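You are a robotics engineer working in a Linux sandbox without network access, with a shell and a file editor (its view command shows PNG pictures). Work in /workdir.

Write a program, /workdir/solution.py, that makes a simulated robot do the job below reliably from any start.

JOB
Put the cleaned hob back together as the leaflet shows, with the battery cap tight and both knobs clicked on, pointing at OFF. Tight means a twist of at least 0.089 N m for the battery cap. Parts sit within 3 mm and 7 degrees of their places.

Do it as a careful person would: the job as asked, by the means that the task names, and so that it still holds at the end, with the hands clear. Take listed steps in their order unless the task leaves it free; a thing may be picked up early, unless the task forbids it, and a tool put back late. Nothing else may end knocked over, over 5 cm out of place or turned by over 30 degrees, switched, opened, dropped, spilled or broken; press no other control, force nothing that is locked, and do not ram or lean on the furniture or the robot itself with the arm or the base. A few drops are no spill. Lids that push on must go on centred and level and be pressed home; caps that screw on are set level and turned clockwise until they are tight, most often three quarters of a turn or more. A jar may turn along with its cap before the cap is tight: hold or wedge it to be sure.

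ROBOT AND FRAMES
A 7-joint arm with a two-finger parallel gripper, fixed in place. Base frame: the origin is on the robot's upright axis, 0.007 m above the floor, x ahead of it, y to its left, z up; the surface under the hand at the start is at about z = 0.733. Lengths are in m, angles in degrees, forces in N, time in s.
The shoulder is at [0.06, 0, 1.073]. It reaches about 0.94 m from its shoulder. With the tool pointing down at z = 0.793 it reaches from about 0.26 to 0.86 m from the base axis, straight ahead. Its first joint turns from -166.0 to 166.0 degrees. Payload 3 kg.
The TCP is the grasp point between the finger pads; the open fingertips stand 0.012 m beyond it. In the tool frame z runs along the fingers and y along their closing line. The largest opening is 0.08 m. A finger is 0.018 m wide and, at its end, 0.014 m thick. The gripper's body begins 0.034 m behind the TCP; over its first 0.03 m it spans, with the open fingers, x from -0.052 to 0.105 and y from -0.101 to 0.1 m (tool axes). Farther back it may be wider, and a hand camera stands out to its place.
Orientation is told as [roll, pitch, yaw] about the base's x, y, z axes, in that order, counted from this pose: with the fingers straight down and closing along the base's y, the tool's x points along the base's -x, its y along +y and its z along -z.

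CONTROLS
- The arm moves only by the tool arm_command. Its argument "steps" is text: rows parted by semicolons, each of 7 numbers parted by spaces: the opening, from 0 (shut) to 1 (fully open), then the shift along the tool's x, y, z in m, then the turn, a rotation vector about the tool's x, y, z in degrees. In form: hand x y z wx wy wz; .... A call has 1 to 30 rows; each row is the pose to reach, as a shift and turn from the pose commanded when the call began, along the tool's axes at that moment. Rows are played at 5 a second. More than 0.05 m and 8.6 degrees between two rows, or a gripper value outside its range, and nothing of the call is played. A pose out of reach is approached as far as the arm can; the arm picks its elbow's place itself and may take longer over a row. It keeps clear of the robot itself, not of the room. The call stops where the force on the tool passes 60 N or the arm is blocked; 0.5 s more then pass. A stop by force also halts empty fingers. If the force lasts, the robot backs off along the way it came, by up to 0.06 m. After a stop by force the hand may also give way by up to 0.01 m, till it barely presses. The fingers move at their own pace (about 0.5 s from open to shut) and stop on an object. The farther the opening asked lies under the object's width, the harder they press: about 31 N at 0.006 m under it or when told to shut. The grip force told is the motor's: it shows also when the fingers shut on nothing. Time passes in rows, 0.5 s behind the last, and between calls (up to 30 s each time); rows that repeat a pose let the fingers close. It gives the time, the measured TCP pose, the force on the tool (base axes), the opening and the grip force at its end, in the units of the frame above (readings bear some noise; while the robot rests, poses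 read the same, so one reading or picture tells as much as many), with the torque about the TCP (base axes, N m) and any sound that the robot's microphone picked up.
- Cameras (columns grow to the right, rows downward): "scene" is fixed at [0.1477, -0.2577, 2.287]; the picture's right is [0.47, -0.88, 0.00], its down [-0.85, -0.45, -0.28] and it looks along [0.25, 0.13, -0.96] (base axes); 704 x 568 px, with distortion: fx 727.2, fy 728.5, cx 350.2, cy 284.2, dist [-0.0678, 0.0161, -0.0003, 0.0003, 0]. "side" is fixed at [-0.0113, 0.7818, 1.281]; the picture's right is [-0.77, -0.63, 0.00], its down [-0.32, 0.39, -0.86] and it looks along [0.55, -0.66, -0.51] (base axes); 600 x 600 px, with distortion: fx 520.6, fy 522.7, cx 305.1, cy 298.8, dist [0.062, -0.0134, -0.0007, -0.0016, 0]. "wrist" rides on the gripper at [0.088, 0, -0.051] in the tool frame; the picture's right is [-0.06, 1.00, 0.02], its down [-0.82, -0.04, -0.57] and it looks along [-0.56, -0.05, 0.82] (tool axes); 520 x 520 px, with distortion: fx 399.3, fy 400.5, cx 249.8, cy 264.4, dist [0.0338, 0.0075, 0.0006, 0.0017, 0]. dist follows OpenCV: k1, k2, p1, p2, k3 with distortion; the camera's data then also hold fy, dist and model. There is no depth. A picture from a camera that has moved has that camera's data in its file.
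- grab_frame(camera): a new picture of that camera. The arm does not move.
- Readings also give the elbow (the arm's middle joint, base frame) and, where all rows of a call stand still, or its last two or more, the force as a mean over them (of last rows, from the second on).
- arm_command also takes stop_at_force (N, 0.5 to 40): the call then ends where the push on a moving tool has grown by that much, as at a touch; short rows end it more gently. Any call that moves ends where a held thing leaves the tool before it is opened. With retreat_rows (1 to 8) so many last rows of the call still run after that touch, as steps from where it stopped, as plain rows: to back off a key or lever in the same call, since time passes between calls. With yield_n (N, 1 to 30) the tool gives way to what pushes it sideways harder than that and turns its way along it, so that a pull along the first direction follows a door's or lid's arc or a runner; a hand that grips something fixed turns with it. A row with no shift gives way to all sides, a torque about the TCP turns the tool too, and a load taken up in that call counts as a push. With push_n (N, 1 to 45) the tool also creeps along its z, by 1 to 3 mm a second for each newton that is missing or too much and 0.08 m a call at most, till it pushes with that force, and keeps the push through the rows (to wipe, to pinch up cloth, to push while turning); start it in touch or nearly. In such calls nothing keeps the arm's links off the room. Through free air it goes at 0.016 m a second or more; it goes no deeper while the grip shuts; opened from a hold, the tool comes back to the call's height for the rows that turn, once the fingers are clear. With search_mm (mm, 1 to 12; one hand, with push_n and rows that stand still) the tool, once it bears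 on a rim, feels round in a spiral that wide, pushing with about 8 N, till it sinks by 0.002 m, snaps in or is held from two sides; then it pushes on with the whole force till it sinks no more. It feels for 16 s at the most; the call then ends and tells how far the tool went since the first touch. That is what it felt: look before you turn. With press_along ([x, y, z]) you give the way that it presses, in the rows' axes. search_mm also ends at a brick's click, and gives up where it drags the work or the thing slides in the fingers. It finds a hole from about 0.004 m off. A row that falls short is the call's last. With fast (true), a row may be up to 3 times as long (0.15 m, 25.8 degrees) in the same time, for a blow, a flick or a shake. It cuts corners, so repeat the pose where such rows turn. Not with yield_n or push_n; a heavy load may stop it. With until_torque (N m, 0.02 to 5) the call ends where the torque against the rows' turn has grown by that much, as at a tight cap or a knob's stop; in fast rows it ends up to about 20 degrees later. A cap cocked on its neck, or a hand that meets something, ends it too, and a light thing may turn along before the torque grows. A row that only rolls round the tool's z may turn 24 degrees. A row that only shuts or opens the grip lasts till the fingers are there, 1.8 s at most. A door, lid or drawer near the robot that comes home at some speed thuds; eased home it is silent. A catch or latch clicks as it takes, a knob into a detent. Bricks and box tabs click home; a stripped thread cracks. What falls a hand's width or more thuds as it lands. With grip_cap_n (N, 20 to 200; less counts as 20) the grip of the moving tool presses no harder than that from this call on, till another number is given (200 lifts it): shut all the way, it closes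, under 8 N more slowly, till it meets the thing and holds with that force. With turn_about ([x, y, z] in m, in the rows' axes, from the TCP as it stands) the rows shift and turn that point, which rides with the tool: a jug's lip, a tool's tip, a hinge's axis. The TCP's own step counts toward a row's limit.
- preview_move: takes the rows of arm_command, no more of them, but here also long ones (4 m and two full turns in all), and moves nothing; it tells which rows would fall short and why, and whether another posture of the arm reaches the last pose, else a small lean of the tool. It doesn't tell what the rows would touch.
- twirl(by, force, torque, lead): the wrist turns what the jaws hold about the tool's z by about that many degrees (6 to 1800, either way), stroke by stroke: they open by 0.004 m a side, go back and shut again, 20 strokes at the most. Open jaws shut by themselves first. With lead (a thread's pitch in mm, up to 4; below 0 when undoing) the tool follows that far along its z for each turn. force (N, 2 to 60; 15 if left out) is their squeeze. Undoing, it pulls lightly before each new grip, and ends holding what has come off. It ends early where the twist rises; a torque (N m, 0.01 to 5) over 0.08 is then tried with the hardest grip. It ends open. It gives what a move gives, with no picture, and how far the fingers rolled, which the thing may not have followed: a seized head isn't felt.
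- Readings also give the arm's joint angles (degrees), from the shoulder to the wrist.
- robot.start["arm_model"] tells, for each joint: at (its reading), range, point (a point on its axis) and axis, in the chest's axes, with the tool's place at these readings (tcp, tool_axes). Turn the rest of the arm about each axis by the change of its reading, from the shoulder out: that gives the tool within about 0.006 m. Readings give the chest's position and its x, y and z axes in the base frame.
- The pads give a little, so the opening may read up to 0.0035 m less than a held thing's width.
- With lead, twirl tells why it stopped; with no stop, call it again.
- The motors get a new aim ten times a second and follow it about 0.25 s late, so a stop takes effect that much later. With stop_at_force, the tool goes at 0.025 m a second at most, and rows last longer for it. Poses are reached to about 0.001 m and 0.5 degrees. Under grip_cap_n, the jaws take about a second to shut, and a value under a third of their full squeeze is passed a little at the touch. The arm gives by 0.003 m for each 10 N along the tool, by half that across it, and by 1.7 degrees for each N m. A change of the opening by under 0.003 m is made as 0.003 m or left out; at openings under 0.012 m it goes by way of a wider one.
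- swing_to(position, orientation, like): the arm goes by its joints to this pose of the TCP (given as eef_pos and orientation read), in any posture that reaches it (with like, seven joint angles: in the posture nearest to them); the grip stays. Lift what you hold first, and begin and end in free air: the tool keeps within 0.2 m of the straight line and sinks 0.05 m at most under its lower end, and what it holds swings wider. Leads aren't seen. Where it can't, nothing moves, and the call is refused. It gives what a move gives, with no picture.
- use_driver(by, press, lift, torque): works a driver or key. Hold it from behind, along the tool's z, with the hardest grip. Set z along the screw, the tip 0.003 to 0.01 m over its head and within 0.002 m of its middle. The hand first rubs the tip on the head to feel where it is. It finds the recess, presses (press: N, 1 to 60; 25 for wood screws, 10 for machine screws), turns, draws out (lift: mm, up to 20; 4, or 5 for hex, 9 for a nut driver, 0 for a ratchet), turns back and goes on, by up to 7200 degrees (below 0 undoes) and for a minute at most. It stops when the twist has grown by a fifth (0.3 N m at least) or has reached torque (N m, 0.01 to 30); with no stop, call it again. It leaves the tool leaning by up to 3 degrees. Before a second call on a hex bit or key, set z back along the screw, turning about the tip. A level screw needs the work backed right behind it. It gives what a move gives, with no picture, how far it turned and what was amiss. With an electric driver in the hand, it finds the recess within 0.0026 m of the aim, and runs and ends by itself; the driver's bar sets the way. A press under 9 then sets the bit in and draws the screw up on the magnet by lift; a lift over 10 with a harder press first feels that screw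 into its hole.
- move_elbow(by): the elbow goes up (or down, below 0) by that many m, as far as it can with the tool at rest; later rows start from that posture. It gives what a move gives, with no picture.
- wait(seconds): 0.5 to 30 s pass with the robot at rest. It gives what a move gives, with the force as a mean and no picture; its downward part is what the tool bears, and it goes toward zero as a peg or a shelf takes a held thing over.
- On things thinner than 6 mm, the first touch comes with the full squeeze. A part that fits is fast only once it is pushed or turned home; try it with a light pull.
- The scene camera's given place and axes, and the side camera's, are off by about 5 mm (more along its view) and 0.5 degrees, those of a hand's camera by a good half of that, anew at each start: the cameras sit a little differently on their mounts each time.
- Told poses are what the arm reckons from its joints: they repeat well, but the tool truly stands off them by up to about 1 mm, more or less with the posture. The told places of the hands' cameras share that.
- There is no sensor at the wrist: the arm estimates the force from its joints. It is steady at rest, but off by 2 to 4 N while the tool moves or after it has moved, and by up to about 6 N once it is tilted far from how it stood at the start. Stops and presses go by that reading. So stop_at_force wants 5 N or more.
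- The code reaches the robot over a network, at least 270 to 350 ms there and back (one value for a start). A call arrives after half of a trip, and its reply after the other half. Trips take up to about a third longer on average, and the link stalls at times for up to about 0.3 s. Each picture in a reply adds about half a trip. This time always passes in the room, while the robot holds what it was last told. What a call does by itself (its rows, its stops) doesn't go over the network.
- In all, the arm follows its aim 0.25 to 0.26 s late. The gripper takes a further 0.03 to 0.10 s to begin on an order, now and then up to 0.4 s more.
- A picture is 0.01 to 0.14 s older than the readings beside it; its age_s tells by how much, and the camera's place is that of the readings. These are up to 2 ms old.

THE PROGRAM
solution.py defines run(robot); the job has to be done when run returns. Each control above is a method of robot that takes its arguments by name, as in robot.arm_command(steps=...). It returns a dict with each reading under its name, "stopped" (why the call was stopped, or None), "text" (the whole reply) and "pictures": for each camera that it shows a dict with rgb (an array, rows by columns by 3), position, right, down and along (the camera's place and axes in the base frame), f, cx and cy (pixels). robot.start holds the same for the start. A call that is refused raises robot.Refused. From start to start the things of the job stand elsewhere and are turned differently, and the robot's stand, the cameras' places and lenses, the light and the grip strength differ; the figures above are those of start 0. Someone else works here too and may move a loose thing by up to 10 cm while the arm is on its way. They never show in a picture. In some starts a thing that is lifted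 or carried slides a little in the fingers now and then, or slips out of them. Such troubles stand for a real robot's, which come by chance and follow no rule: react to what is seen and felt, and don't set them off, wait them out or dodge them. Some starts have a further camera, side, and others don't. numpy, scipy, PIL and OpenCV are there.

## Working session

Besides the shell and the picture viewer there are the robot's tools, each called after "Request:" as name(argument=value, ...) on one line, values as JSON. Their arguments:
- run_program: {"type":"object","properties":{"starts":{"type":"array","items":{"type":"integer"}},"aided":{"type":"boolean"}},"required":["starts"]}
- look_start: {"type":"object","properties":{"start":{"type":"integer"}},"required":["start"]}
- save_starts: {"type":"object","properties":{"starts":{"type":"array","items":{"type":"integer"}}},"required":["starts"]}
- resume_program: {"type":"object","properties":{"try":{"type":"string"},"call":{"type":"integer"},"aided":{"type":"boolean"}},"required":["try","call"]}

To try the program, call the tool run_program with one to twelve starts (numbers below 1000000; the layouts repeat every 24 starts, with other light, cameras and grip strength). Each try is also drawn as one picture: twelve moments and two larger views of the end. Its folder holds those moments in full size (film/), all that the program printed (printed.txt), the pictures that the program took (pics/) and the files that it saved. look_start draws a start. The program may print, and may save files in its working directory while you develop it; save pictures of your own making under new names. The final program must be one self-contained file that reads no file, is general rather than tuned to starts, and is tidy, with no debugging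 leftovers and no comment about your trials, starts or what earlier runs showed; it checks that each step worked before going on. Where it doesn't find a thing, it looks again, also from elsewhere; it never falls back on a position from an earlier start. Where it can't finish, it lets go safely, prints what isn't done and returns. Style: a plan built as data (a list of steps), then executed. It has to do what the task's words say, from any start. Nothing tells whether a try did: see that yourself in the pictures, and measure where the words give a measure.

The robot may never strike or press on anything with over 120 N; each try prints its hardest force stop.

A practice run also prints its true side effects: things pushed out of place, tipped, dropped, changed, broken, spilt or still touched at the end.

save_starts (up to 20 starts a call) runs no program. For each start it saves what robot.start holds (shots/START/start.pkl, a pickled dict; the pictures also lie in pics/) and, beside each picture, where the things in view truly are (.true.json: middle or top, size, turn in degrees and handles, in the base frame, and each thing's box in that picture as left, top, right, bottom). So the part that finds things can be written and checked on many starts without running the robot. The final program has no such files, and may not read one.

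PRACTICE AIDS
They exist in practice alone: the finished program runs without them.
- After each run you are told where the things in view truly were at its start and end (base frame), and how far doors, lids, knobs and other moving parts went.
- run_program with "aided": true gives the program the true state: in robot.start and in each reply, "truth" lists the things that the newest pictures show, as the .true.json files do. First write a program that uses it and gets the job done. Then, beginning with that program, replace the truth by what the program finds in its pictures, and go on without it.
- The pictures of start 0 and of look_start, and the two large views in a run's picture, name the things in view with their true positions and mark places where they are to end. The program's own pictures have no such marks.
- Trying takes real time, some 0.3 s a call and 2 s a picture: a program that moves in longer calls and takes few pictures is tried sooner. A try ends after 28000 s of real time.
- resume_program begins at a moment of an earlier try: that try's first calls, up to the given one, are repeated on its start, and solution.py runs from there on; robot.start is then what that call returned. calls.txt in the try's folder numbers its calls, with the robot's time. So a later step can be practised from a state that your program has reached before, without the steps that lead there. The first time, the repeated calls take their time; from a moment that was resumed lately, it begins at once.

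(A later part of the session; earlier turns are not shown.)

```bash
cd /workdir && cat src/arm.py src/parts.py src/fit.py src/hobmodel.py
```

```text
# ---------------------------------------------------------------- the arm

SHOULDER = np.array([0.06, 0.0, 1.073])
UPPER_ARM, FOREARM, FOREARM_KINK = 0.3266, 0.3928, 12.1
FOLDED, STRETCHED = 0.208, UPPER_ARM + FOREARM
FULL_GAP = 0.08
TWIST_MIDDLE, TWIST_RANGE = 45.0, 152.0
HAND = [box(*spans) / 1000 for spans in (
    ((-20, 20), (-102, 102), (-100, -34)), ((-52, -28), (-17, 17), (-83, -45)), ((75, 114), (-20, 20), (-78, -42)),
    ((30, 85), (-20, 20), (-95, -65)), ((-62, 44), (-62, 44), (-160, -100)))]


def azimuth(p):
    return heading(np.asarray(p) - SHOULDER)


def around(angle, radius, z):
    return np.r_[SHOULDER[:2] + turn("z", angle)[:2, 0] * radius, z]


def facing(yaw, pitch=0.0, roll=0.0):
    """Tool axes; a pitch above 0 raises the camera's side of the hand."""
    return turn("z", yaw) @ turn("x", roll) @ turn("y", pitch) @ DOWN


def unfold(tool):
    """A tool pose as position, lean and yaw, with the yaw on the wrist's own branch."""
    axis = np.cross(-UP, tool.R[:, 2])
    lean = unit(axis) * np.arctan2(np.linalg.norm(axis), -tool.R[2, 2])
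    middle = azimuth(tool.p) + TWIST_MIDDLE
    yaw = middle + wrap(Pose(R=rotvec(-lean) @ tool.R @ DOWN).yaw - middle)
    return np.r_[tool.p, np.degrees(lean[:2]), yaw]


def fold(numbers):
    return Pose(numbers[:3], rotvec(np.radians([*numbers[3:5], 0])) @ facing(numbers[5]))


def twist(tool):
    return unfold(tool)[5] - azimuth(tool.p)


def wrist(tool):
    """Where the forearm ends."""
    z = tool.R[:, 2]
    to_flange = tool.p - 0.207 * z - SHOULDER
    return SHOULDER + to_flange - 0.088 * unit(to_flange - z * (to_flange @ z))


def slack(tool):
    """How much farther the arm could stretch or fold at this tool pose."""
    x, y, z = wrist(tool) - SHOULDER
    return min(STRETCHED - np.linalg.norm([x, y, z]), np.linalg.norm([x, y, max(z, 0)]) - FOLDED)


def within_reach(tool):
    """The tool pose, moved toward the robot or away from it as far as the arm needs."""
    outward = turn("z", azimuth(tool.p))[:, 0]
    return min((tool.shifted(k / 100 * outward) for k in sorted(range(-15, 21), key=abs)), key=lambda t: slack(t) < 0.015)


def cramped(tool):
    """Whether the arm, with its elbow on top, has to fold up or wring its wrist to lean the tool like this."""
    x, _, z = tool.R.T
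    if z[2] < -0.95:
        return False
    to_wrist = wrist(tool) - SHOULDER
    span = np.linalg.norm(to_wrist)
    bend = np.arccos(min((span ** 2 + FOREARM ** 2 - UPPER_ARM ** 2) / (2 * span * FOREARM), 1))
    dip = np.degrees(bend - np.arcsin(to_wrist[2] / span)) + FOREARM_KINK
    forearm, _, over_forearm = turn("yz", [dip, heading(to_wrist)]).T
    link = unit(forearm - z * (forearm @ z))
    last_joint = twist(tool) + wrap(heading([-x @ link, np.cross(link, x) @ z]) - twist(tool))
    return span < 0.225 or z @ over_forearm > -0.2 or abs(last_joint - TWIST_MIDDLE) > TWIST_RANGE


def fingers(gap):
    """The fingers as boxes in the tool frame."""
    pieces = ((0.009, 0.0135, -0.007, 0.012), (0.01, 0.021, -0.014, -0.007), (0.011, 0.027, -0.036, -0.014))
    return [box((-half, half), (side * gap / 2, side * (gap / 2 + thick)), z)
            for half, thick, *z in pieces for side in (-1, 1)]


class Setback(Exception):
    """Something didn't go as it should."""


class Arm:
    """Moves the tool through poses given in the base frame."""

    def __init__(self, robot):
        self.robot, self.reading, self.gap = robot, robot.start, FULL_GAP
        self.aim = self.pose
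        self.sounds = []

    @property
    def pose(self):
        return Pose(self.reading["eef_pos"], turn("xyz", self.reading["orientation"]) @ DOWN)

    @property
    def force(self):
        return np.array(self.reading["contact_force"])

    @property
    def opening(self):
        return self.reading["opening"]

    def told(self, words):
        return words in self.reading["text"]

    def call(self, control, **arguments):
        try:
            self.reading = {**self.reading, **getattr(self.robot, control)(**arguments)}
        except self.robot.Refused as refusal:
            raise Setback(f"{control} was refused: {refusal}") from refusal
        self.sounds += re.findall(r"\w+", " ".join(re.findall("heard:(.*)", self.reading["text"])))
        return self.reading

    def play(self, poses, **options):
        """One call through the poses; tells whether it ran to its end."""
        rows = []
        for pose in poses:
            change = self.aim.inverse() @ pose
            row = (self.gap / FULL_GAP, *change.p, *Rotation.from_matrix(change.R).as_rotvec(degrees=True))
            rows.append(" ".join(f"{value:.5f}" for value in row))
        if self.call("arm_command", steps=";".join(rows), **options)["stopped"] or self.told("out of reach"):
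            self.aim = self.pose
            return False
        self.aim = poses[-1]
        miss = self.aim.inverse() @ self.pose
        if np.linalg.norm(miss.p) < 0.004 and self.force[2] < 3 and np.linalg.norm(self.force) < 7:
            # The commanded pose is never told, so its estimate is drawn toward the readings.
            self.aim = self.aim @ Pose(0.6 * miss.p, rotvec(0.3 * Rotation.from_matrix(miss.R).as_rotvec()))
        return True

    def move(self, *goals, step=0.04, **options):
        """Goes through the goals in straight lines; tells whether it arrived."""
        poses, here = [], unfold(self.aim)
        for goal in map(unfold, goals):
            way = goal - here
            n = int(max(np.linalg.norm(way[:3]) / step, (np.hypot(*way[3:5]) + abs(way[5])) / 7.5)) + 1
            poses += [fold(here + way * k / n) for k in range(1, n + 1)]
            here = goal
        return all(self.play(poses[k:k + 22], **options) for k in range(0, len(poses), 22))

    def grip(self, gap):
        """Sets the fingers and waits till they are there or hold something; gives their opening."""
        self.gap = float(np.clip(gap, 0, FULL_GAP))
        for _ in range(3):
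            self.play([self.aim] * 2)
            if self.opening > self.gap - 0.002 and (self.opening < self.gap + 0.002 or self.reading["grasp_force"] > 10):
                break
        return self.opening

    def swing(self, goal):
        """Goes by the joints, through free air, into the posture with the elbow on top."""
        back = azimuth(self.aim.p) - azimuth(goal.p)
        for short in np.linspace(back, 0, int(abs(back) / 60) + 2)[1:]:
            tool = swung(goal, SHOULDER, short)
            self.call("swing_to", position=tool.p.tolist(),
                      orientation=Rotation.from_matrix(tool.R @ DOWN).as_euler("xyz", degrees=True).tolist(),
                      like=[azimuth(wrist(tool)), 10, 0, 110, 0, 50, float(-twist(tool))])
            self.aim = self.pose
# ---------------------------------------------------------------- the parts, in mm at full size

# Ranges of log red/green and log blue/green against the hob's white, and of log brightness against the ground.
PAINTS = {"black": ((-0.15, -0.17, -9), (0.15, 0.13, -0.3)), "grey": ((-0.08, -0.1, -0.4), (0.08, 0.1, 9)),
          "white": ((-0.16, -0.08, -0.15), (0.08, 0.2, 9)), "blue": ((-9, 0.08, -9), (0.06, 9, 0.2)),
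          "brass": ((0.04, -9, -1.2), (0.45, -0.33, 9)), "green": ((-9, -0.6, -9), (0.04, -0.13, 0.3)),
          "red": ((0.55, -0.7, -9), (9, 9, 9))}
ALL_ROUND, SQUARELY = range(0, 360, 5), range(0, 360, 90)
TOPPLING = (0, 25, 50, 72)


@dataclasses.dataclass(eq=False)
class Hold:
    """A way to pinch a part."""
    width: float
    tips: float             # the fingertips' height over the part's underside
    spare: float = 5        # room beside each open finger
    at: tuple = (0, 0)      # the pinch's offset from the part's axis, across and along the closing line
    yaws: tuple = ALL_ROUND
    roll: float = 0
    pitch: float = 10       # the least lean of the hand; a pad that lies along a round wall may cling to it
    skew: tuple = (0, 0)    # yaw and roll by which the fingers come in askew; the part turns to them as they shut
    slop: float = 4.5       # by how much the shut fingers may be off the width
    cost: float = 0

    def fits(self, scale):
        return self.width * scale < FULL_GAP - 0.0045

    def gap(self, scale, spare=None):
        return min(self.width * scale + (spare or self.spare) / 500, FULL_GAP)

    def tool(self, scale, yaw, pitch):
        """The tool's pose in the part's frame."""
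        sin, cos = np.sin(np.radians(pitch)), np.cos(np.radians(pitch))
        over_tips = np.array([max(0.012 * sin - 0.009 * cos, 0), 0, 0.012 * cos + 0.009 * abs(sin)])
        place = np.array([*self.at, self.tips]) * scale + turn("x", self.roll) @ over_tips
        return Pose(turn("z", yaw) @ place, facing(yaw, pitch, self.roll))

    def onset(self, scale, yaw, pitch):
        """The tool's pose in the part's frame before the fingers shut."""
        return dataclasses.replace(self, roll=self.roll + self.skew[1]).tool(scale, yaw + self.skew[0], pitch)


@dataclasses.dataclass(eq=False)
class Kind:
    """One kind of part. Its origin is the middle of its underside."""
    name: str
    radius: float
    layers: list            # groups of solids that stand out from each other in a picture; the body is first
    rims: list              # round edges seen from above: (radius, height)
    paints: list            # (colour, points on the surface); the main one is first
    holds: list
    entry: float            # how high over its seat it can first meet something
    makeshifts: tuple = ()  # holds that serve only to fetch it from an awkward place
    mark: tuple = None      # what shows its turn: (points, 1 if light or -1 if dark)
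    boss: Tube = None       # what stands out from one of its faces, and so shows which way up it is
    period: int = 0         # the turn after which it looks the same; 0 if it is round
    droop: float = 0        # how far it sags in the pinch, in degrees
    sink: float = 0         # how far it slides into its seat by itself, where the fingers can't follow
    nests: bool = False     # whether its seat is in the part beneath
    snug: bool = False      # whether its seat may have to be felt for
    waist: float = 0        # the height at which it is pinched when it has fallen over
    leans: tuple = ()       # the tilts at which it may then be let go, best first; from 90 on it stays lying

    @property
    def solids(self):
        return [solid for layer in self.layers for solid in layer]

    @property
    def height(self):
        return max(solid.z[1] for solid in self.solids)

    @property
    def hull(self):
        return circles(self.radius, 0, self.height)

    @property
    def waist_hold(self):
        return Hold(2 * self.radius, self.waist, 6)

    @property
    def plain_layers(self):
        return self.layers[:1] if self.mark else self.layers

    def edges(self):
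        return np.vstack([points for solid in self.layers[0] for points, _ in solid.edges(UP)])

    @property
    def middle(self):
        return self.height / 2 * UP

    def flipped(self, pose, scale):
        """The pose upside down, with much the same outline."""
        return pose @ Pose(sum(self.solids[0].z) * scale * UP, turn("y", 180))

    def attitudes(self):
        """Axes in which it may come to rest after a fall, so close together that its outline differs little."""
        step = 360 / np.hypot(self.radius, self.height / 2) ** 0.9
        for tilt in np.arange(0, 135 if self.height > self.radius else 3.1 * step, step):
            for toward in np.linspace(0, 360, 1 + int(360 * np.sin(np.radians(tilt)) / step), endpoint=False):
                for yaw in np.arange(0, min(self.period, 180), 1.3 * step) if self.angular else [0]:
                    yield turn("zyz", [yaw - toward, tilt, toward])

    @property
    def angular(self):
        return any(isinstance(solid, Block) for solid in self.layers[0])


def bowl(name, hole):
    wall = [Tube(72, 12, 13.3, 70), Tube(70.5, 8, 12, 66), Tube(67.5, 1, 8, 63), Tube(64, 0, 1.3, hole)]
    return Kind(name, 72, [wall], rims=[(72, 13), (hole, 5)],
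                paints=[("blue", circle(hole + 6, 1.3)), ("blue", circle(68, 12))],
                holds=[Hold(3.6, 6, at=(0, -68.3 * side), roll=14 * side, pitch=0) for side in (-1, 1)], entry=65, droop=17)


def head(name, radius):
    collar, notch = radius - 14.5, Block((-4.3, -radius, 14), (4.3, 8.2 - radius, 14.1))
    body = [Tube(radius + 0.7, 0, 13), Tube(collar, 13, 19, collar - 2.5)]
    beside_notch = [yaw for yaw in ALL_ROUND if abs(wrap(yaw, 180)) >= 30]
    return Kind(name, radius, [body, [Tube(9.15, 14, 14.1)], [Tube(9.15, -0.1, 0)], [notch]],
                rims=[(radius, 13), (9.15, 13)], boss=body[1],
                paints=[("grey", circles(radius - 5, 0, 14)), ("grey", circle(collar - 1, 19))],
                holds=[Hold(2 * radius, 2.5, yaws=beside_notch), Hold(2 * collar, 14.7, 4, cost=60)], entry=23,
                mark=(box((-2, 0, 2), (2 - radius, 5 - radius), (14,)), -1), period=360, waist=6.5, leans=TOPPLING)


def ring(name, radius):
    wall, top = (Tube(radius, z, 11.6, radius - 4.5) for z in (0, 11.5))
    return Kind(name, radius, [[wall], [top]], rims=[(radius, 13), (radius - 4.5, 13)],
                paints=[("brass", circle(radius - 2.2, 11.6))],
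                holds=[Hold(2 * radius, 2), Hold(2 * radius, 6, 3, cost=30)], entry=8, nests=True,
                waist=6, leans=TOPPLING)


def cap(name, radius):
    spigot = Tube(radius - 5.7, 0, 7)
    return Kind(name, radius, [[Tube(radius, 7, 14.6), spigot]], rims=[(radius, 13)], boss=spigot,
                paints=[("black", circles(radius - 2.5, 7, 14.6)), ("black", circle(9, 14.6))],
                holds=[Hold(2 * radius, 2.5), Hold(2 * radius, 8, 3, cost=30)], entry=5, sink=5,
                waist=11, leans=TOPPLING)


def support():
    solids = [Tube(3.75, 0, 21, at=at) for at in itertools.product((-LEG, LEG), repeat=2)]
    side = [((-87.75, 81.25, 20.5), (87.75, 87.75, 29.5)), ((-3.25, 28.5, 47.7), (3.25, 87.5, 56.8)),
            ((-3.25, 78.5, 29), (3.25, 87.5, 48))]
    solids += [Block(*level((0, 0, 0), yaw)(corners)) for yaw in SQUARELY for corners in side]
    return Kind("pan support", 124, [solids], rims=[], paints=[], entry=8, period=90,
                holds=[Hold(6.5, 41, 8, at=(x, 0), yaws=SQUARELY, pitch=0) for x in (-40, 40)])


FIN_HOLDS = [Hold(33, 10, yaws=(0, 180), pitch=0), Hold(10.6, 16, yaws=(90, 270), pitch=0, cost=30)]


def knob():
    body = [Tube(17.9, 0, 8.4), Block((-5.3, -16.5, 7), (5.3, 16.5, 25.7))]
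    stripe = box((0,), (6, 9, 12), (25.8,))
    askew = [dataclasses.replace(FIN_HOLDS[1], spare=12, skew=(yaw, roll), cost=40 + abs(roll) + abs(yaw) / 3)
             for yaw in range(-32, 33, 16) for roll in range(-21, 22, 7)]
    return Kind("knob", 18, [body, [Block((-1.8, 3, 25.7), (1.8, 15, 25.8))]], rims=[(18, 5)],
                paints=[("black", circles(14, 0, 8.4)), ("white", stripe)],
                holds=[*FIN_HOLDS, Hold(36, 1.5, cost=20)], makeshifts=askew,
                entry=13, mark=(stripe, 1), period=360, snug=True, waist=7, leans=(0, 20, 30, 40))


def battery():
    return Kind("battery", 7, [[Tube(6.9, 0, 48.7)]], rims=[(7, 48)], entry=26, sink=18,
                paints=[("green", circle(7, 9)), ("white", circle(3, 48.7))],
                holds=[Hold(14, 26, 8), Hold(14, 37, 5, cost=30)], waist=33, leans=(0,))


def battery_cap():
    return Kind("battery cap", 15, [[Tube(15, 0, 23.2)], [Tube(12, -0.1, 0)]], rims=[(15, 23)], entry=13,
                paints=[("red", np.vstack([circle(11, 23.2), circle(15.1, 12)]))],
                holds=[Hold(30, 3), Hold(30, 9, cost=15)], waist=14, leans=(0, 20, 90, 112))


WIDE_BOWL, NARROW_BOWL = bowl("wide-holed drip bowl", 40.7), bowl("narrow-holed drip bowl", 32.7)
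LARGE_HEAD, SMALL_HEAD = head("large burner head", 38.3), head("small burner head", 30.3)
LARGE_RING, SMALL_RING = ring("large flame ring", 29.5), ring("small flame ring", 21.5)
LARGE_CAP, SMALL_CAP = cap("large burner cap", 29.6), cap("small burner cap", 21.7)
BATTERY, BATTERY_CAP, KNOB, SUPPORT = battery(), battery_cap(), knob(), support()
# ---------------------------------------------------------------- fitting shapes to pictures

def traced(view, layers, pose, scale):
    """The visible outline points of a shape's layers, with their pixels and picture normals."""
    eye = pose.inverse()(view.pose.p) / scale
    found = []
    for layer in layers:
        points, out = outline(layer, eye)
        others = [solid for other in layers if other is not layer for solid in other]
        clear = ~hidden(others, eye, points + 0.1 * out, far=0.996)
        found.append((points[clear], out[clear]))
    points, out = map(np.vstack, zip(*found))
    pixels = view.project(pose(points * scale))
    normals = unit(view.project(pose((points + 0.1 * out) * scale)) - pixels)
    shown = view.shows(pixels)
    for solids, place in view.screens:
        local = place.inverse()
        shown &= ~hidden(solids, local(view.pose.p) / scale, (local @ pose)(points * scale) / scale, far=0.987)
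    return points[shown], pixels[shown], normals[shown]


def grain(image):
    """Edge directions as complex numbers at twice their angle, about 1 long at a clear edge."""
    logs = np.log(image + 12)
    slope = cv2.Sobel(logs, -1, 1, 0, scale=1 / 8) + 1j * cv2.Sobel(logs, -1, 0, 1, scale=1 / 8)
    doubled = (slope ** 2).sum(2)
    return doubled / (np.abs(doubled) + 0.07 ** 2)


def best_shift(view, pixels, normals, reach):
    """The shift in pixels that lays an outline best on the picture's edges."""
    field = np.pad(grain(view.smooth), reach)
    total = np.zeros((2 * reach + 1,) * 2)
    for (u, v), (nx, ny) in zip(np.rint(pixels).astype(int), normals):
        total += (field[v:v + 2 * reach + 1, u:u + 2 * reach + 1] * complex(nx, -ny) ** 2).real
    return np.array(np.unravel_index(cv2.GaussianBlur(total, (0, 0), 1).argmax(), total.shape))[::-1] - reach


WIDE, NARROW = (6, 4, 3, 2, 2), (2, 2, 2)

Fit = collections.namedtuple("Fit", "pose scale mount support points latest")


def fit(views, layers, pose, scale, spread, search=0, mount=None, reaches=WIDE):
    """Fits a shape's outline to the views.

    spread tells how far these may be off: position (3, mm), turn (3, degrees), and then, if
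    given, size (percent) and the camera's mount (3 mm, 3 degrees). Those at 0 are held.
    reaches tells for each round how many pixels from the outline an edge is looked for.
    The result's support is the share of the outline that lies on an edge; latest is that of the last view.
    """
    spread = np.pad(np.array(spread, float), (0, 13 - len(spread)))
    free = spread > 0

    def state(x):
        change = np.zeros(13)
        change[free] = x * spread[free]
        return (Pose(pose.p + change[:3] / 1000, rotvec(np.radians(change[3:6])) @ pose.R),
                scale * (1 + change[6] / 100),
                mount and mount @ Pose(change[7:10] / 1000, rotvec(np.radians(change[10:]))))

    def misses(x, matches):
        where, size, fix = state(x)
        return np.concatenate([((view.project(where(points * size), fix and view.told @ fix) - edges)
                                * normals).sum(1) for view, points, edges, normals, _ in matches])

    x = np.zeros(free.sum())
    for round_, reach in enumerate(reaches):
        where, size, fix = state(x)
        matches = []
        for view in views:
            if fix:
                view.pose = view.told @ fix
            points, pixels, normals = traced(view, layers, where, size)
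            if len(points) < 12:
                continue
            if search and round_ == 0:
                pixels = pixels + best_shift(view, pixels, normals, search)
            offsets, contrast = view.find_edges(pixels, normals, reach)
            matches.append((view, points, pixels + offsets[:, None] * normals, normals, contrast))
        if not matches:
            return Fit(pose, scale, mount, 0.0, 0, 0.0)
        contrast = np.concatenate([match[-1] for match in matches])
        weights = np.clip((contrast - 5) / 30, 0, 1)

        def residuals(x):
            off = misses(x, matches) / (reach / 4)
            return np.r_[0.5 * weights * np.sign(off) * np.sqrt(np.log1p(off ** 2)), x]

        x = least_squares(residuals, x, max_nfev=12).x
    met = (np.abs(misses(x, matches)) < 1.0) & (contrast > 12)
    return Fit(*state(x), met.mean(), len(met), met[-len(matches[-1][1]):].mean())


def best_fit(views, layers, pose, scale, spread, search=0):
    """The best of the fits from the pose itself and of those that first search so many pixels around."""
    return max((fit(views, layers, pose, scale, spread, pixels, reaches=reaches)
                for pixels in {0, search} for reaches in (WIDE, NARROW)),
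               key=lambda result: result.support)


# ---------------------------------------------------------------- finding the hob

class Grid:
    """Square cells over a level patch; rows run along y and columns along x."""

    def __init__(self, low, high, cell):
        self.low, self.cell = np.array(low[:2], float), cell
        self.xy = np.stack(np.meshgrid(*(np.arange(low[k], high[k], cell) for k in (0, 1))), -1)
        self.shape = self.xy.shape[:2]

    def index(self, points):
        column, row = np.moveaxis(np.rint((points[..., :2] - self.low) / self.cell).astype(int), -1, 0)
        return row.clip(0, self.shape[0] - 1), column.clip(0, self.shape[1] - 1)

    def picture(self, view, z):
        """The view laid out on the height z: the window that it covers, its colours, the cells it shows."""
        corners = view.on_level(np.array([[0, 0], [0, 1], [1, 0], [1, 1]]) * view.free.shape[::-1], z)
        rows, columns = (np.arange(k.min(), k.max() + 1) for k in self.index(corners))
        nodes = np.stack(np.meshgrid(*(np.arange(k[0] - 4.5, k[-1] + 12, 8) for k in (columns, rows))), -1)
        pixels = view.project(np.dstack([self.low + nodes * self.cell, np.full(nodes.shape[:2], z)]))
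        pixels = cv2.resize(pixels.astype(np.float32), None, fx=8, fy=8)[8:8 + len(rows), 8:8 + len(columns)]
        return (np.s_[rows[0]:rows[-1] + 1, columns[0]:columns[-1] + 1], view.colours(pixels),
                cv2.remap(view.free, pixels, None, cv2.INTER_NEAREST) > 0)


def peaks(score, least, spacing, most):
    rows, columns = np.nonzero((score == ndimage.maximum_filter(score, spacing)) & (score > least))
    best = np.argsort(-score[rows, columns])[:most]
    return rows[best], columns[best]


def dark_spots(view, z):
    """Where the view shows dark round spots of a socket's size, taken to lie at the height z."""
    middle = view.on_level(view.middle, z)
    grid = Grid(middle - 0.36, middle + 0.36, 0.001)
    window, image, shown = grid.picture(view, z)
    light = cv2.GaussianBlur(np.log(image.mean(2) + 10), (0, 0), 1.0)

    def toward(angle, radius):
        return np.roll(light, (round(radius * np.sin(angle)), round(radius * np.cos(angle))), (0, 1))

    score = np.min([toward(a, 14) - toward(a, 7) for a in np.radians(np.arange(0, 360, 30))], axis=0)
    return grid.xy[window][peaks(score * shown, 0.2, 21, 14)] @ [1, 1j]


def find_hob(views):
    """The hob's rough pose and scale, from the pattern of its sockets and battery tube."""
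    pattern = np.array([*SOCKETS, BATTERY_TUBE]) @ [1, 1j]
    spots = [dark_spots(view, USUAL_PLATE_HEIGHT) for view in views]
    pooled = np.concatenate(spots)
    best = None
    for a, b in (pair for seen in spots for pair in itertools.combinations(seen, 2)):
        for m, n in itertools.permutations(pattern, 2):
            factor = (a - b) / (m - n)
            if abs(m - n) < 120 or not 0.00085 < abs(factor) < 0.00112:
                continue
            origin = a - factor * m
            off = np.abs(origin + factor * pattern[:, None] - pooled)
            met = off.min(1) < 0.012
            score = met.sum() + 0.1 * np.exp(-(off / 0.008) ** 2).sum()
            if met[-1] and met.sum() >= 7 and (best is None or score > best[0]):
                yaw = np.degrees(np.angle(factor))
                best = score, level([origin.real, origin.imag, USUAL_PLATE_HEIGHT], yaw), abs(factor)
    return best and best[1:]
# ---------------------------------------------------------------- the hob, in mm at full size

USUAL_PLATE_HEIGHT = 0.81
BODY = Block((-220, -145, -70), (220, 145, 0))
LEFT_BURNER, RIGHT_BURNER = (-105, 40), (105, 40)
LEFT_SPINDLE, RIGHT_SPINDLE = (-105, -108), (105, -108)
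BATTERY_TUBE = (0, -108)
SPARE_PLACES = [(-168, -100, 0), (168, -100, 0)]
LEG = 84.5
SOCKETS = [(x + i * LEG, y + j * LEG) for x, y in (LEFT_BURNER, RIGHT_BURNER) for i in (-1, 1) for j in (-1, 1)]
HOB_MARKS = ([Tube(9.3, 0, 4.8, 5.8, at) for at in SOCKETS] + [Tube(10.8, 0, 12, 0, BATTERY_TUBE)]
             + [Tube(2.85, 0, 14, 0, at) for at in (LEFT_SPINDLE, RIGHT_SPINDLE)]
             + [Tube(8.5, 5, 18, 0, at) for at in (LEFT_BURNER, RIGHT_BURNER)])
HOB_SOLIDS = [BODY, *HOB_MARKS, Tube(38.5, 0, 5, 0, LEFT_BURNER), Tube(30.5, 0, 5, 0, RIGHT_BURNER),
              Tube(3, 0, 27, 0, (-105, 6)), Tube(3, 0, 27, 0, (105, 14))]
```

```bash
cd /workdir && cat src/geo.py src/head.py t21.py src/x4.py src/dbg.py; cat lg.sh ca.sh
```

```text
# ---------------------------------------------------------------- geometry

DOWN = np.diag([-1.0, 1.0, -1.0])
UP = np.array([0.0, 0.0, 1.0])


def turn(axis, degrees):
    return Rotation.from_euler(axis, degrees, degrees=True).as_matrix()


def rotvec(vector):
    return Rotation.from_rotvec(vector).as_matrix()


def unit(v):
    return v / np.maximum(np.linalg.norm(v, axis=-1, keepdims=True), 1e-12)


def squared(v):
    return np.einsum("...k,...k->...", v, v)


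def wrap(degrees, period=360.0):
    return (degrees + period / 2) % period - period / 2


def heading(v):
    return float(np.degrees(np.arctan2(v[1], v[0])))


def apart(a, b):
    """Level distance between two points."""
    return float(np.hypot(a[0] - b[0], a[1] - b[1]))


class Pose:
    """A rigid placement: position p and axes R (as columns)."""

    def __init__(self, p=(0, 0, 0), R=np.eye(3)):
        self.p, self.R = np.array(p, float), np.array(R, float)

    def __matmul__(self, other):
        return Pose(self.p + self.R @ other.p, self.R @ other.R)

    def __call__(self, points):
        return np.asarray(points, float) @ self.R.T + self.p

    def inverse(self):
        return Pose(-self.R.T @ self.p, self.R.T)

    def shifted(self, by):
        return Pose(self.p + by, self.R)

    def at_height(self, z):
        return Pose([self.p[0], self.p[1], z], self.R)

    @property
    def yaw(self):
        return heading(self.R[:, 0])

    @property
    def tilt(self):
        return float(np.degrees(np.arccos(np.clip(self.R[2, 2], -1, 1))))


def level(p, yaw=0.0):
    return Pose(p, turn("z", yaw))


def swung(pose, pivot, degrees):
    """The pose turned about the upright line through a point."""
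    return level(pivot, degrees) @ pose.shifted(-pivot)


class Tube:
    """An upright cylinder, hollow if it has a bore."""

    def __init__(self, radius, z0, z1, bore=0.0, at=(0, 0)):
        self.radius, self.bore, self.z, self.at = radius, bore, (z0, z1), np.array(at, float)

    def edges(self, eye):
        for r in filter(None, (self.radius, self.bore)):
            a = np.linspace(0, 2 * np.pi, int(np.clip(4 * r, 24, 120)), endpoint=False)
            for z in self.z:
                yield (np.c_[self.at + r * np.c_[np.cos(a), np.sin(a)], np.full(len(a), z)],
                       np.c_[-np.sin(a), np.cos(a), 0 * a])
        to_eye = eye[:2] - self.at
        if np.hypot(*to_eye) > self.radius:
            for side in (-1, 1):
                a = np.arctan2(to_eye[1], to_eye[0]) + side * np.arccos(self.radius / np.hypot(*to_eye))
                foot = self.at + self.radius * np.array([np.cos(a), np.sin(a)])
                yield line([*foot, self.z[0]], [*foot, self.z[1]])

    def hides(self, eye, rays, far):
        t = np.sort((np.array(self.z) - eye[2]) / (rays[:, 2:] + 1e-12), axis=1).clip(0, far)
        start, flat = eye[:2] - self.at, rays[:, :2]
        nearest = np.clip(-(flat @ start) / ((flat ** 2).sum(1) + 1e-12), t[:, 0], t[:, 1])
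        off = [np.linalg.norm(start + flat * s[:, None], axis=1) for s in (nearest, t[:, 0], t[:, 1])]
        return (t[:, 0] < t[:, 1]) & (off[0] < self.radius) & (np.maximum(off[1], off[2]) > self.bore)


class Block:
    """A box along the axes, between two opposite corners."""

    def __init__(self, a, b):
        self.corners = np.sort(np.array([a, b], float), axis=0)
        self.z = self.corners[:, 2]

    def edges(self, eye):
        for axis, i, j in itertools.product(range(3), (0, 1), (0, 1)):
            ends = self.corners.copy()
            ends[:, axis - 1], ends[:, axis - 2] = self.corners[i, axis - 1], self.corners[j, axis - 2]
            yield line(*ends)

    def hides(self, eye, rays, far):
        t = (self.corners[:, None] - eye) / (rays + 1e-12)
        return t.min(0).max(1).clip(0, far) < t.max(0).min(1).clip(0, far)


def box(xs, ys, zs):
    return np.array(list(itertools.product(xs, ys, zs)), float)


def skin(boxes, step):
    """Points all over the faces of boxes that are given by their corners."""
    found = []
    for corners in boxes:
        low, high = corners.min(0), corners.max(0)
        points = box(*(np.linspace(a, b, int((b - a) / step) + 2) for a, b in zip(low, high)))
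        found.append(points[((points == low) | (points == high)).any(1)])
    return np.vstack(found)


def circle(radius, z, n=24):
    a = np.linspace(0, 2 * np.pi, n, endpoint=False)
    return np.c_[radius * np.cos(a), radius * np.sin(a), np.full(n, z)]


def circles(radius, *heights):
    return np.vstack([circle(radius, z) for z in heights])


def line(a, b):
    """Points along a straight edge, with their tangents."""
    a, b = np.array(a, float), np.array(b, float)
    length = np.linalg.norm(b - a)
    n = int(min(length / 1.5, 40))
    s = np.linspace(0, 1, n + 2)[1:-1, None]
    return a + s * (b - a), np.tile(unit(b - a), (n, 1))


def hidden(solids, eye, points, far=1e3):
    """Which lines of sight meet a solid, up to far times the points' distance."""
    result = np.zeros(len(points), bool)
    for solid in solids:
        result |= solid.hides(eye, points - eye, far)
    return result


def outline(solids, eye):
    """Points on the solids' silhouette, with the directions that lead out of it."""
    points, tangents = map(np.vstack, zip(*(edge for solid in solids for edge in solid.edges(eye))))
    across = unit(np.cross(points - eye, tangents))
    ahead, behind = (hidden(solids, eye, points + s * across) for s in (0.06, -0.06))
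    keep = ahead != behind
    return points[keep], np.where(ahead[:, None], -across, across)[keep]


# ---------------------------------------------------------------- pictures

class View:
    """A picture with its camera; mount corrects the camera's told place."""

    def __init__(self, picture, mount=Pose()):
        self.smooth = cv2.GaussianBlur(np.asarray(picture["rgb"], np.float32), (0, 0), 0.7)
        u, _, vt = np.linalg.svd(np.array([picture[k] for k in ("right", "down", "along")], float).T)
        self.told = Pose(picture["position"], u @ vt)
        self.pose = self.told @ mount
        self.focal = np.array([picture["f"], picture.get("fy", picture["f"])])
        self.middle = np.array([picture["cx"], picture["cy"]])
        self.dist = np.array(picture.get("dist", np.zeros(5)), float)
        self.free = np.pad(np.ones(np.subtract(self.smooth.shape[:2], 6), np.uint8), 3)
        self.screens = []

    def distort(self, xy):
        k1, k2, p1, p2, k3 = self.dist
        x, y = xy[..., 0], xy[..., 1]
        r2 = np.minimum(x * x + y * y, 2.0)
        radial = 1 + r2 * (k1 + r2 * (k2 + r2 * k3))
        return np.stack([x * radial + 2 * p1 * x * y + p2 * (r2 + 2 * x * x),
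                         y * radial + p1 * (r2 + 2 * y * y) + 2 * p2 * x * y], -1)

    def project(self, points, pose=None):
        local = (pose or self.pose).inverse()(points)
        xy = np.where(local[..., 2:] > 1e-3, local[..., :2] / np.maximum(local[..., 2:], 1e-3), 9.0)
        return self.distort(xy.clip(-9, 9)) * self.focal + self.middle

    def on_level(self, pixels, z):
        """Where the pixels' lines of sight meet the height z."""
        seen = (np.asarray(pixels, float) - self.middle) / self.focal
        xy = seen
        for _ in range(6):
            xy = xy + seen - self.distort(xy)
        rays = np.concatenate([xy, np.ones_like(xy[..., :1])], -1) @ self.pose.R.T
        return self.pose.p + rays * (z - self.pose.p[2]) / np.minimum(rays[..., 2:], -1e-3)

    def colours(self, pixels):
        pixels = np.asarray(pixels, np.float32)
        grid = pixels if pixels.ndim == 3 else pixels[None]
        found = cv2.remap(self.smooth, grid, None, cv2.INTER_LINEAR, borderMode=cv2.BORDER_REPLICATE)
        return found.reshape(*pixels.shape[:-1], 3)

    def shows(self, pixels):
        """Which pixels lie in the picture and clear of the robot."""
        rows, columns = self.free.shape
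        u, v = np.rint(pixels[..., 0]).astype(int), np.rint(pixels[..., 1]).astype(int)
        return self.free[v.clip(0, rows - 1), u.clip(0, columns - 1)] > 0

    def behind(self, *bodies):
        """This view without what the convex bodies, given by their corners, cover."""
        view = copy.copy(self)
        view.free = self.free.copy()
        for corners in bodies:
            points = (corners[:, None] + np.linspace(0, 1, 9)[:, None, None, None] * (corners - corners[:, None]))
            local = self.pose.inverse()(points.reshape(-1, 3))
            local = local[np.abs(local[:, :2]).max(1) < 5 * local[:, 2]]
            if len(local):
                hull = cv2.convexHull(np.rint(self.project(local, Pose())).astype(np.int32))
                cv2.polylines(cv2.fillConvexPoly(view.free, hull, 0), [hull], True, 0, 9)
        return view

    def past(self, screens):
        """This view with things, as (solids, pose), that hide what lies beyond them."""
        view = copy.copy(self)
        view.screens = self.screens + screens
        return view

    def find_edges(self, pixels, normals, reach):
        """The offset along each normal of the clearest edge nearby, and its contrast."""
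        s = np.arange(-reach - 1.5, reach + 1.6, 0.5)
        along = normals[:, ::-1] * [1, -1]
        profile = sum(self.colours((pixels + k * along)[:, None] + s[:, None] * normals[:, None])
                      for k in (-1, 0, 1)) / 3
        slope = np.linalg.norm(profile[:, 4:] - profile[:, :-4], axis=2)
        s = s[2:-2]
        peak = (slope[:, 1:-1] >= slope[:, 2:]) & (slope[:, 1:-1] >= slope[:, :-2])
        merit = peak * slope[:, 1:-1] * (1 - 0.5 * (s[1:-1] / reach) ** 2)
        best, each = merit.argmax(1), np.arange(len(pixels))
        a, b, c = (slope[each, best + k] for k in range(3))
        return s[best + 1] + np.clip(0.25 * (a - c) / (a - 2 * b + c - 1e-6), -0.5, 0.5), b * peak[each, best]
import collections
import contextlib
import copy
import dataclasses
import functools
import itertools
import re

import cv2
import numpy as np
from scipy import fft, ndimage
from scipy.optimize import least_squares
from scipy.spatial.transform import Rotation

from dev import *
import sys
def relief(views,layer,pose,scale,solids=()):
    o=[]
    for v in views:
        pts,px,n=traced(v,[layer],pose,scale)
        k=~hidden(solids,pose.inverse()(v.pose.p)/scale,pts,far=.996); px,n=px[k],n[k]
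        g=grain(v.smooth); u,w=np.rint(px).astype(int).T
        o.extend((g[w,u]*(n@[1,-1j])**2).real)
    return np.mean(o) if o else 0
def mottle(views,kind,pose,scale):
    pts=np.vstack([circle(r,kind.height) for r in np.arange(3,kind.radius-2,1.5)]); o=[]
    for v in views:
        px=v.project(pose(pts*scale)); k=v.shows(px)
        if k.sum()>100:
            c=np.log(v.colours(px)[k].mean(1)+6); o.append(round(float(np.percentile(c,70)-np.percentile(c,4)),2))
    return o
if __name__=='__main__':
  r=Run('038_start187'); s=scene_of(r); V=[r.view(348),r.view(350)]
  P=best_fit(V,SMALL_CAP.layers,s.hob@Pose(np.array([105,40,25])*s.scale),s.scale,[2,2,2,3,3],10).pose
  F=SMALL_CAP.flipped(P,s.scale)
  for R in (13,14,15,15.5,16,16.5,17): print(R,[round(float(relief(V,[Tube(R,h,7)],F,s.scale)),2) for h in (-1,0,1,2,3)])
  print(mottle(V,SMALL_CAP,P,s.scale))
  for d in sorted(glob.glob('runs/03[68]*')):
    r=Run(d[5:]); s=scene_of(r); L=open(r.d+'/log.txt').read(); o=[]
    for n,k in re.findall(r'\[(\d+)\] INSPECT (\w+) burner cap True',L):
        kind,x=(SMALL_CAP,105) if k=='small' else (LARGE_CAP,-105); V=last(r,int(n),2)
        f=best_fit(V,kind.layers,s.hob@Pose(np.array([x,40,25])*s.scale),s.scale,[2,2,2,3,3],10); P=f.pose
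        o.append((round(float(f.support),2),round(float(relief(V,[Tube(kind.radius-5.7,0,7)],kind.flipped(P,s.scale),s.scale)),2),mottle(V,kind,P,s.scale)))
    print(d[5:],o)
_bo = Fitter.bring_over
_X = {'rng': None, 'seen': set()}
def _bring(self, place):
    arm, grip = self.arm, self.grip
    if _X['rng'] is None: _X['rng'] = np.random.default_rng(int(abs(self.scene.mount.p[0]) * 1e7))
    rng = _X['rng']; key = sum(map(len, self.stacks.values()))
    p = {'battery': .8, 'battery cap': .9, 'knob': .6, 'pan support': .35}.get(grip.kind.name, .2)
    if key in _X['seen'] or (_X['seen'].add(key) or rng.random() > p): return _bo(self, place)
    over = grip.tool_for(place).shifted((grip.entry + 0.035) * UP)
    route = self.scene.room(grip.part).route(arm.aim, over, arm.opening, grip.hull())
    k = int(rng.random() * len(route)) + 1
    self.go(*route[:k], step=0.03)
    tilt = rng.random() * 40 * (grip.kind.radius < 40)
    tilted = Pose(arm.aim.p + 0.01 * UP, arm.aim.R @ turn('y', tilt))
    if tilt and 180 - tilted.tilt < 50 and self.scene.room(grip.part).cost(tilted, grip.hull()) < 30: arm.move(tilted)
    _log('TOPPLE', grip.kind.name, k, len(route), round(180 - arm.aim.tilt), self.scene.hob.inverse()(arm.aim.p) * 1e3)
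    arm.gap = min(arm.opening + 0.012, FULL_GAP); arm.play([arm.aim] * 2); arm.grip(0)
    raise Setback('dropped on purpose: left the tool ' + grip.kind.name)
Fitter.bring_over = _bring
import time as _time, pickle as _pk
np.set_printoptions(precision=1, suppress=True, linewidth=200)
_L = {'f': None, 'n': 0, 'depth': 0}
def _log(*a):
    if _L['f'] is None: _L['f'] = open('log.txt', 'w')
    print(f"[{_L['n']}]", *a, file=_L['f'], flush=True)
def _rel(a, b):
    d = a.inverse() @ b
    return f"{d.p*1e3} {Rotation.from_matrix(d.R).as_rotvec(degrees=True)}"
_call = Arm.call
def _c(self, control, **k):
    _L['n'] += 1
    r = _call(self, control, **k)
    t = r['text']
    extra = [l for l in t.split('\n') if not re.match(r'(t|eef_pos|orientation|contact_force|moment|opening|grasp_force|joint angles|elbow|chest \w+|joints allow.*|mean.*|stops so far):|taken', l)]
    if control != 'grab_frame':
        _log('   .', control, {a: b for a, b in k.items() if a not in ('steps', 'position', 'orientation', 'like')} or '', r['t'], r['eef_pos'], r['orientation'], 'F', r['contact_force'], 'M', r['moment'][2], 'o', r['opening'], 'J', [round(x) for x in r['joint angles']])
    if extra: _log('  !', [e[48:230] if 'out of reach' in e else e[:70] for e in extra], 'REACH' * ('out of reach' in t))
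    return r
Arm.call = _c
def _lf(f, when):
    def g(views, layers, pose, scale, spread, search=0, **k):
        r = f(views, layers, pose, scale, spread, search, **k)
        if _L['depth'] in when: _log('  fit', _L['depth'], len(views), 'search', search, 'd', (r.pose.p - pose.p) * 1e3, Rotation.from_matrix(r.pose.R @ pose.R.T).as_rotvec(degrees=True), 'sup %.2f/%.2f n %d' % (r.support, r.latest, r.points))
        return r
    return g
fit, best_fit = _lf(fit, ['track_hob']), _lf(best_fit, ['measure', 'follow'])
def _wrap(cls, name, after=None, fits=False):
    f = getattr(cls, name)
    def g(self, *a, **k):
        old = _L['depth']; _L['depth'] = name if fits else 0; t = _time.process_time()
        try:
            r = f(self, *a, **k)
        except Setback as e:
            if not getattr(e, 'seen', 0): _log('SETBACK in', name, e); e.seen = 1
            raise
        finally:
            _L['depth'] = old
        if after: after(self, r, _time.process_time() - t, *a)
        return r
    setattr(cls, name, g)
_wrap(Scene, 'measure', fits=True); _wrap(Scene, 'track_hob', fits=True); _wrap(Grip, 'follow', fits=True)
_fo = Grip.follow
def _f2(self, view):
    h = self.held; r = _fo(self, view)
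    _log('HELD', self.kind.name, (self.held.p - h.p) * 1e3, Rotation.from_matrix(self.held.R @ h.R.T).as_rotvec(degrees=True)); return r
Grip.follow = _f2
def _sv(s, r, t, *a):
    _log('SURVEY', s.hob.p * 1e3, round(s.hob.yaw, 2), round(s.scale * 1e3, 4), s.mount.p * 1e3, 'missing', [k.name for k in s.missing()], 'cpu %.0f' % t)
    _pk.dump(dict(hob=(s.hob.p, s.hob.R), scale=s.scale, mount=(s.mount.p, s.mount.R), camera=(s.camera.p, s.camera.R), white=s.white, plate=s.plate, table=s.table, heights=s.heights.astype(np.float16) * 0 + (s.heights - s.table).astype(np.float16), parts=[(p.kind.name, p.pose.p, p.pose.R) for p in s.parts]), open('survey.pkl', 'wb'))
_wrap(Scene, 'survey', _sv)
for _n in ('search_near', 'search_all', 'search_seat'):
    _wrap(Scene, _n, lambda s, r, t, k, *a, _n=_n: _log('SEARCH', _n, k.name, [((p.pose.p * 1e3).round().tolist(), round(p.pose.tilt)) for p in s.loose(k)], 'cpu %.0f' % t))
_fa = find_askew
def find_askew(views, kind, centre, *a):
    r = _fa(views, kind, centre, *a)
    _log('  askew', len(views), centre * 1e3, r and (r.pose.p * 1e3, round(r.pose.tilt), round(r.support, 2))); return r
def _ch(f, w, t, part, *a):
    if not w.hold: return _log('WAY none', part.kind.name, part.pose.p * 1e3, round(part.pose.tilt))
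    a, b = part.pose @ w.onset, f.scene.hob @ w.place @ w.grasp
    _log('WAY', part.kind.name, part.pose.p * 1e3, 'cost %.0f width %.0f lean %.0f>%.0f twist %.0f->%.0f slack %.0f cpu %.1f' % (w.cost, w.hold.width, 180 - a.tilt, 180 - b.tilt, twist(a), twist(b), slack(a) * 1e3, t), w.place.p / f.scene.scale, w.hold.skew if any(w.hold.skew) else '')
_wrap(Fitter, 'choose_seating', _ch); _wrap(Fitter, 'choose_snatch', _ch)
_wrap(Fitter, 'make_room', lambda f, r, t, p: _log('MAKEROOM', p.kind.name, r))
_wrap(Scene, 'clearing', lambda f, r, t: _log('CLEARING', r[0] * 1e3, r[1]))
_wrap(Fitter, 'inspect', lambda f, r, t, part, place: _log('INSPECT', part.kind.name, bool(r), _rel(f.scene.hob @ Pose(place.p), part.pose @ Pose(R=place.R.T))))
for _n in ('pinch', 'carry', 'seat', 'tighten', 'press'): _wrap(Fitter, _n)

_wrap(Fitter, 'stroke', lambda f, r, t, *a: _log('STROKE %.2f' % r, f.arm.sounds))
#!/bin/bash
# lg.sh runprefix [pattern]
for d in /workdir/runs/$1*; do echo "== $d"; grep -E "${2:-SURVEY|WAY|HELD|INSPECT|SETBACK|SEARCH|!}" $d/log.txt | cut -c1-${W:-140}; done
#!/bin/bash
python3 - "$@" <<'P'
import sys,re,glob
d=glob.glob('/workdir/runs/'+sys.argv[1])[0]; a=list(map(int,sys.argv[2:]))
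for l in open(d+'/log.txt'):
    n=int(l[1:l.index(']')])
    if any(a[i]<=n<=a[i+1] for i in range(0,len(a),2)) and not re.search(r"\['stops so far[^']*'\]|track_hob",l):
        l=re.sub(r' J \[.*','',l.rstrip()).replace('arm_command','').replace(',','').replace("'",'').replace('stop_at_force','saf'); print(re.sub(' +',' ',l)[:130])
P
```

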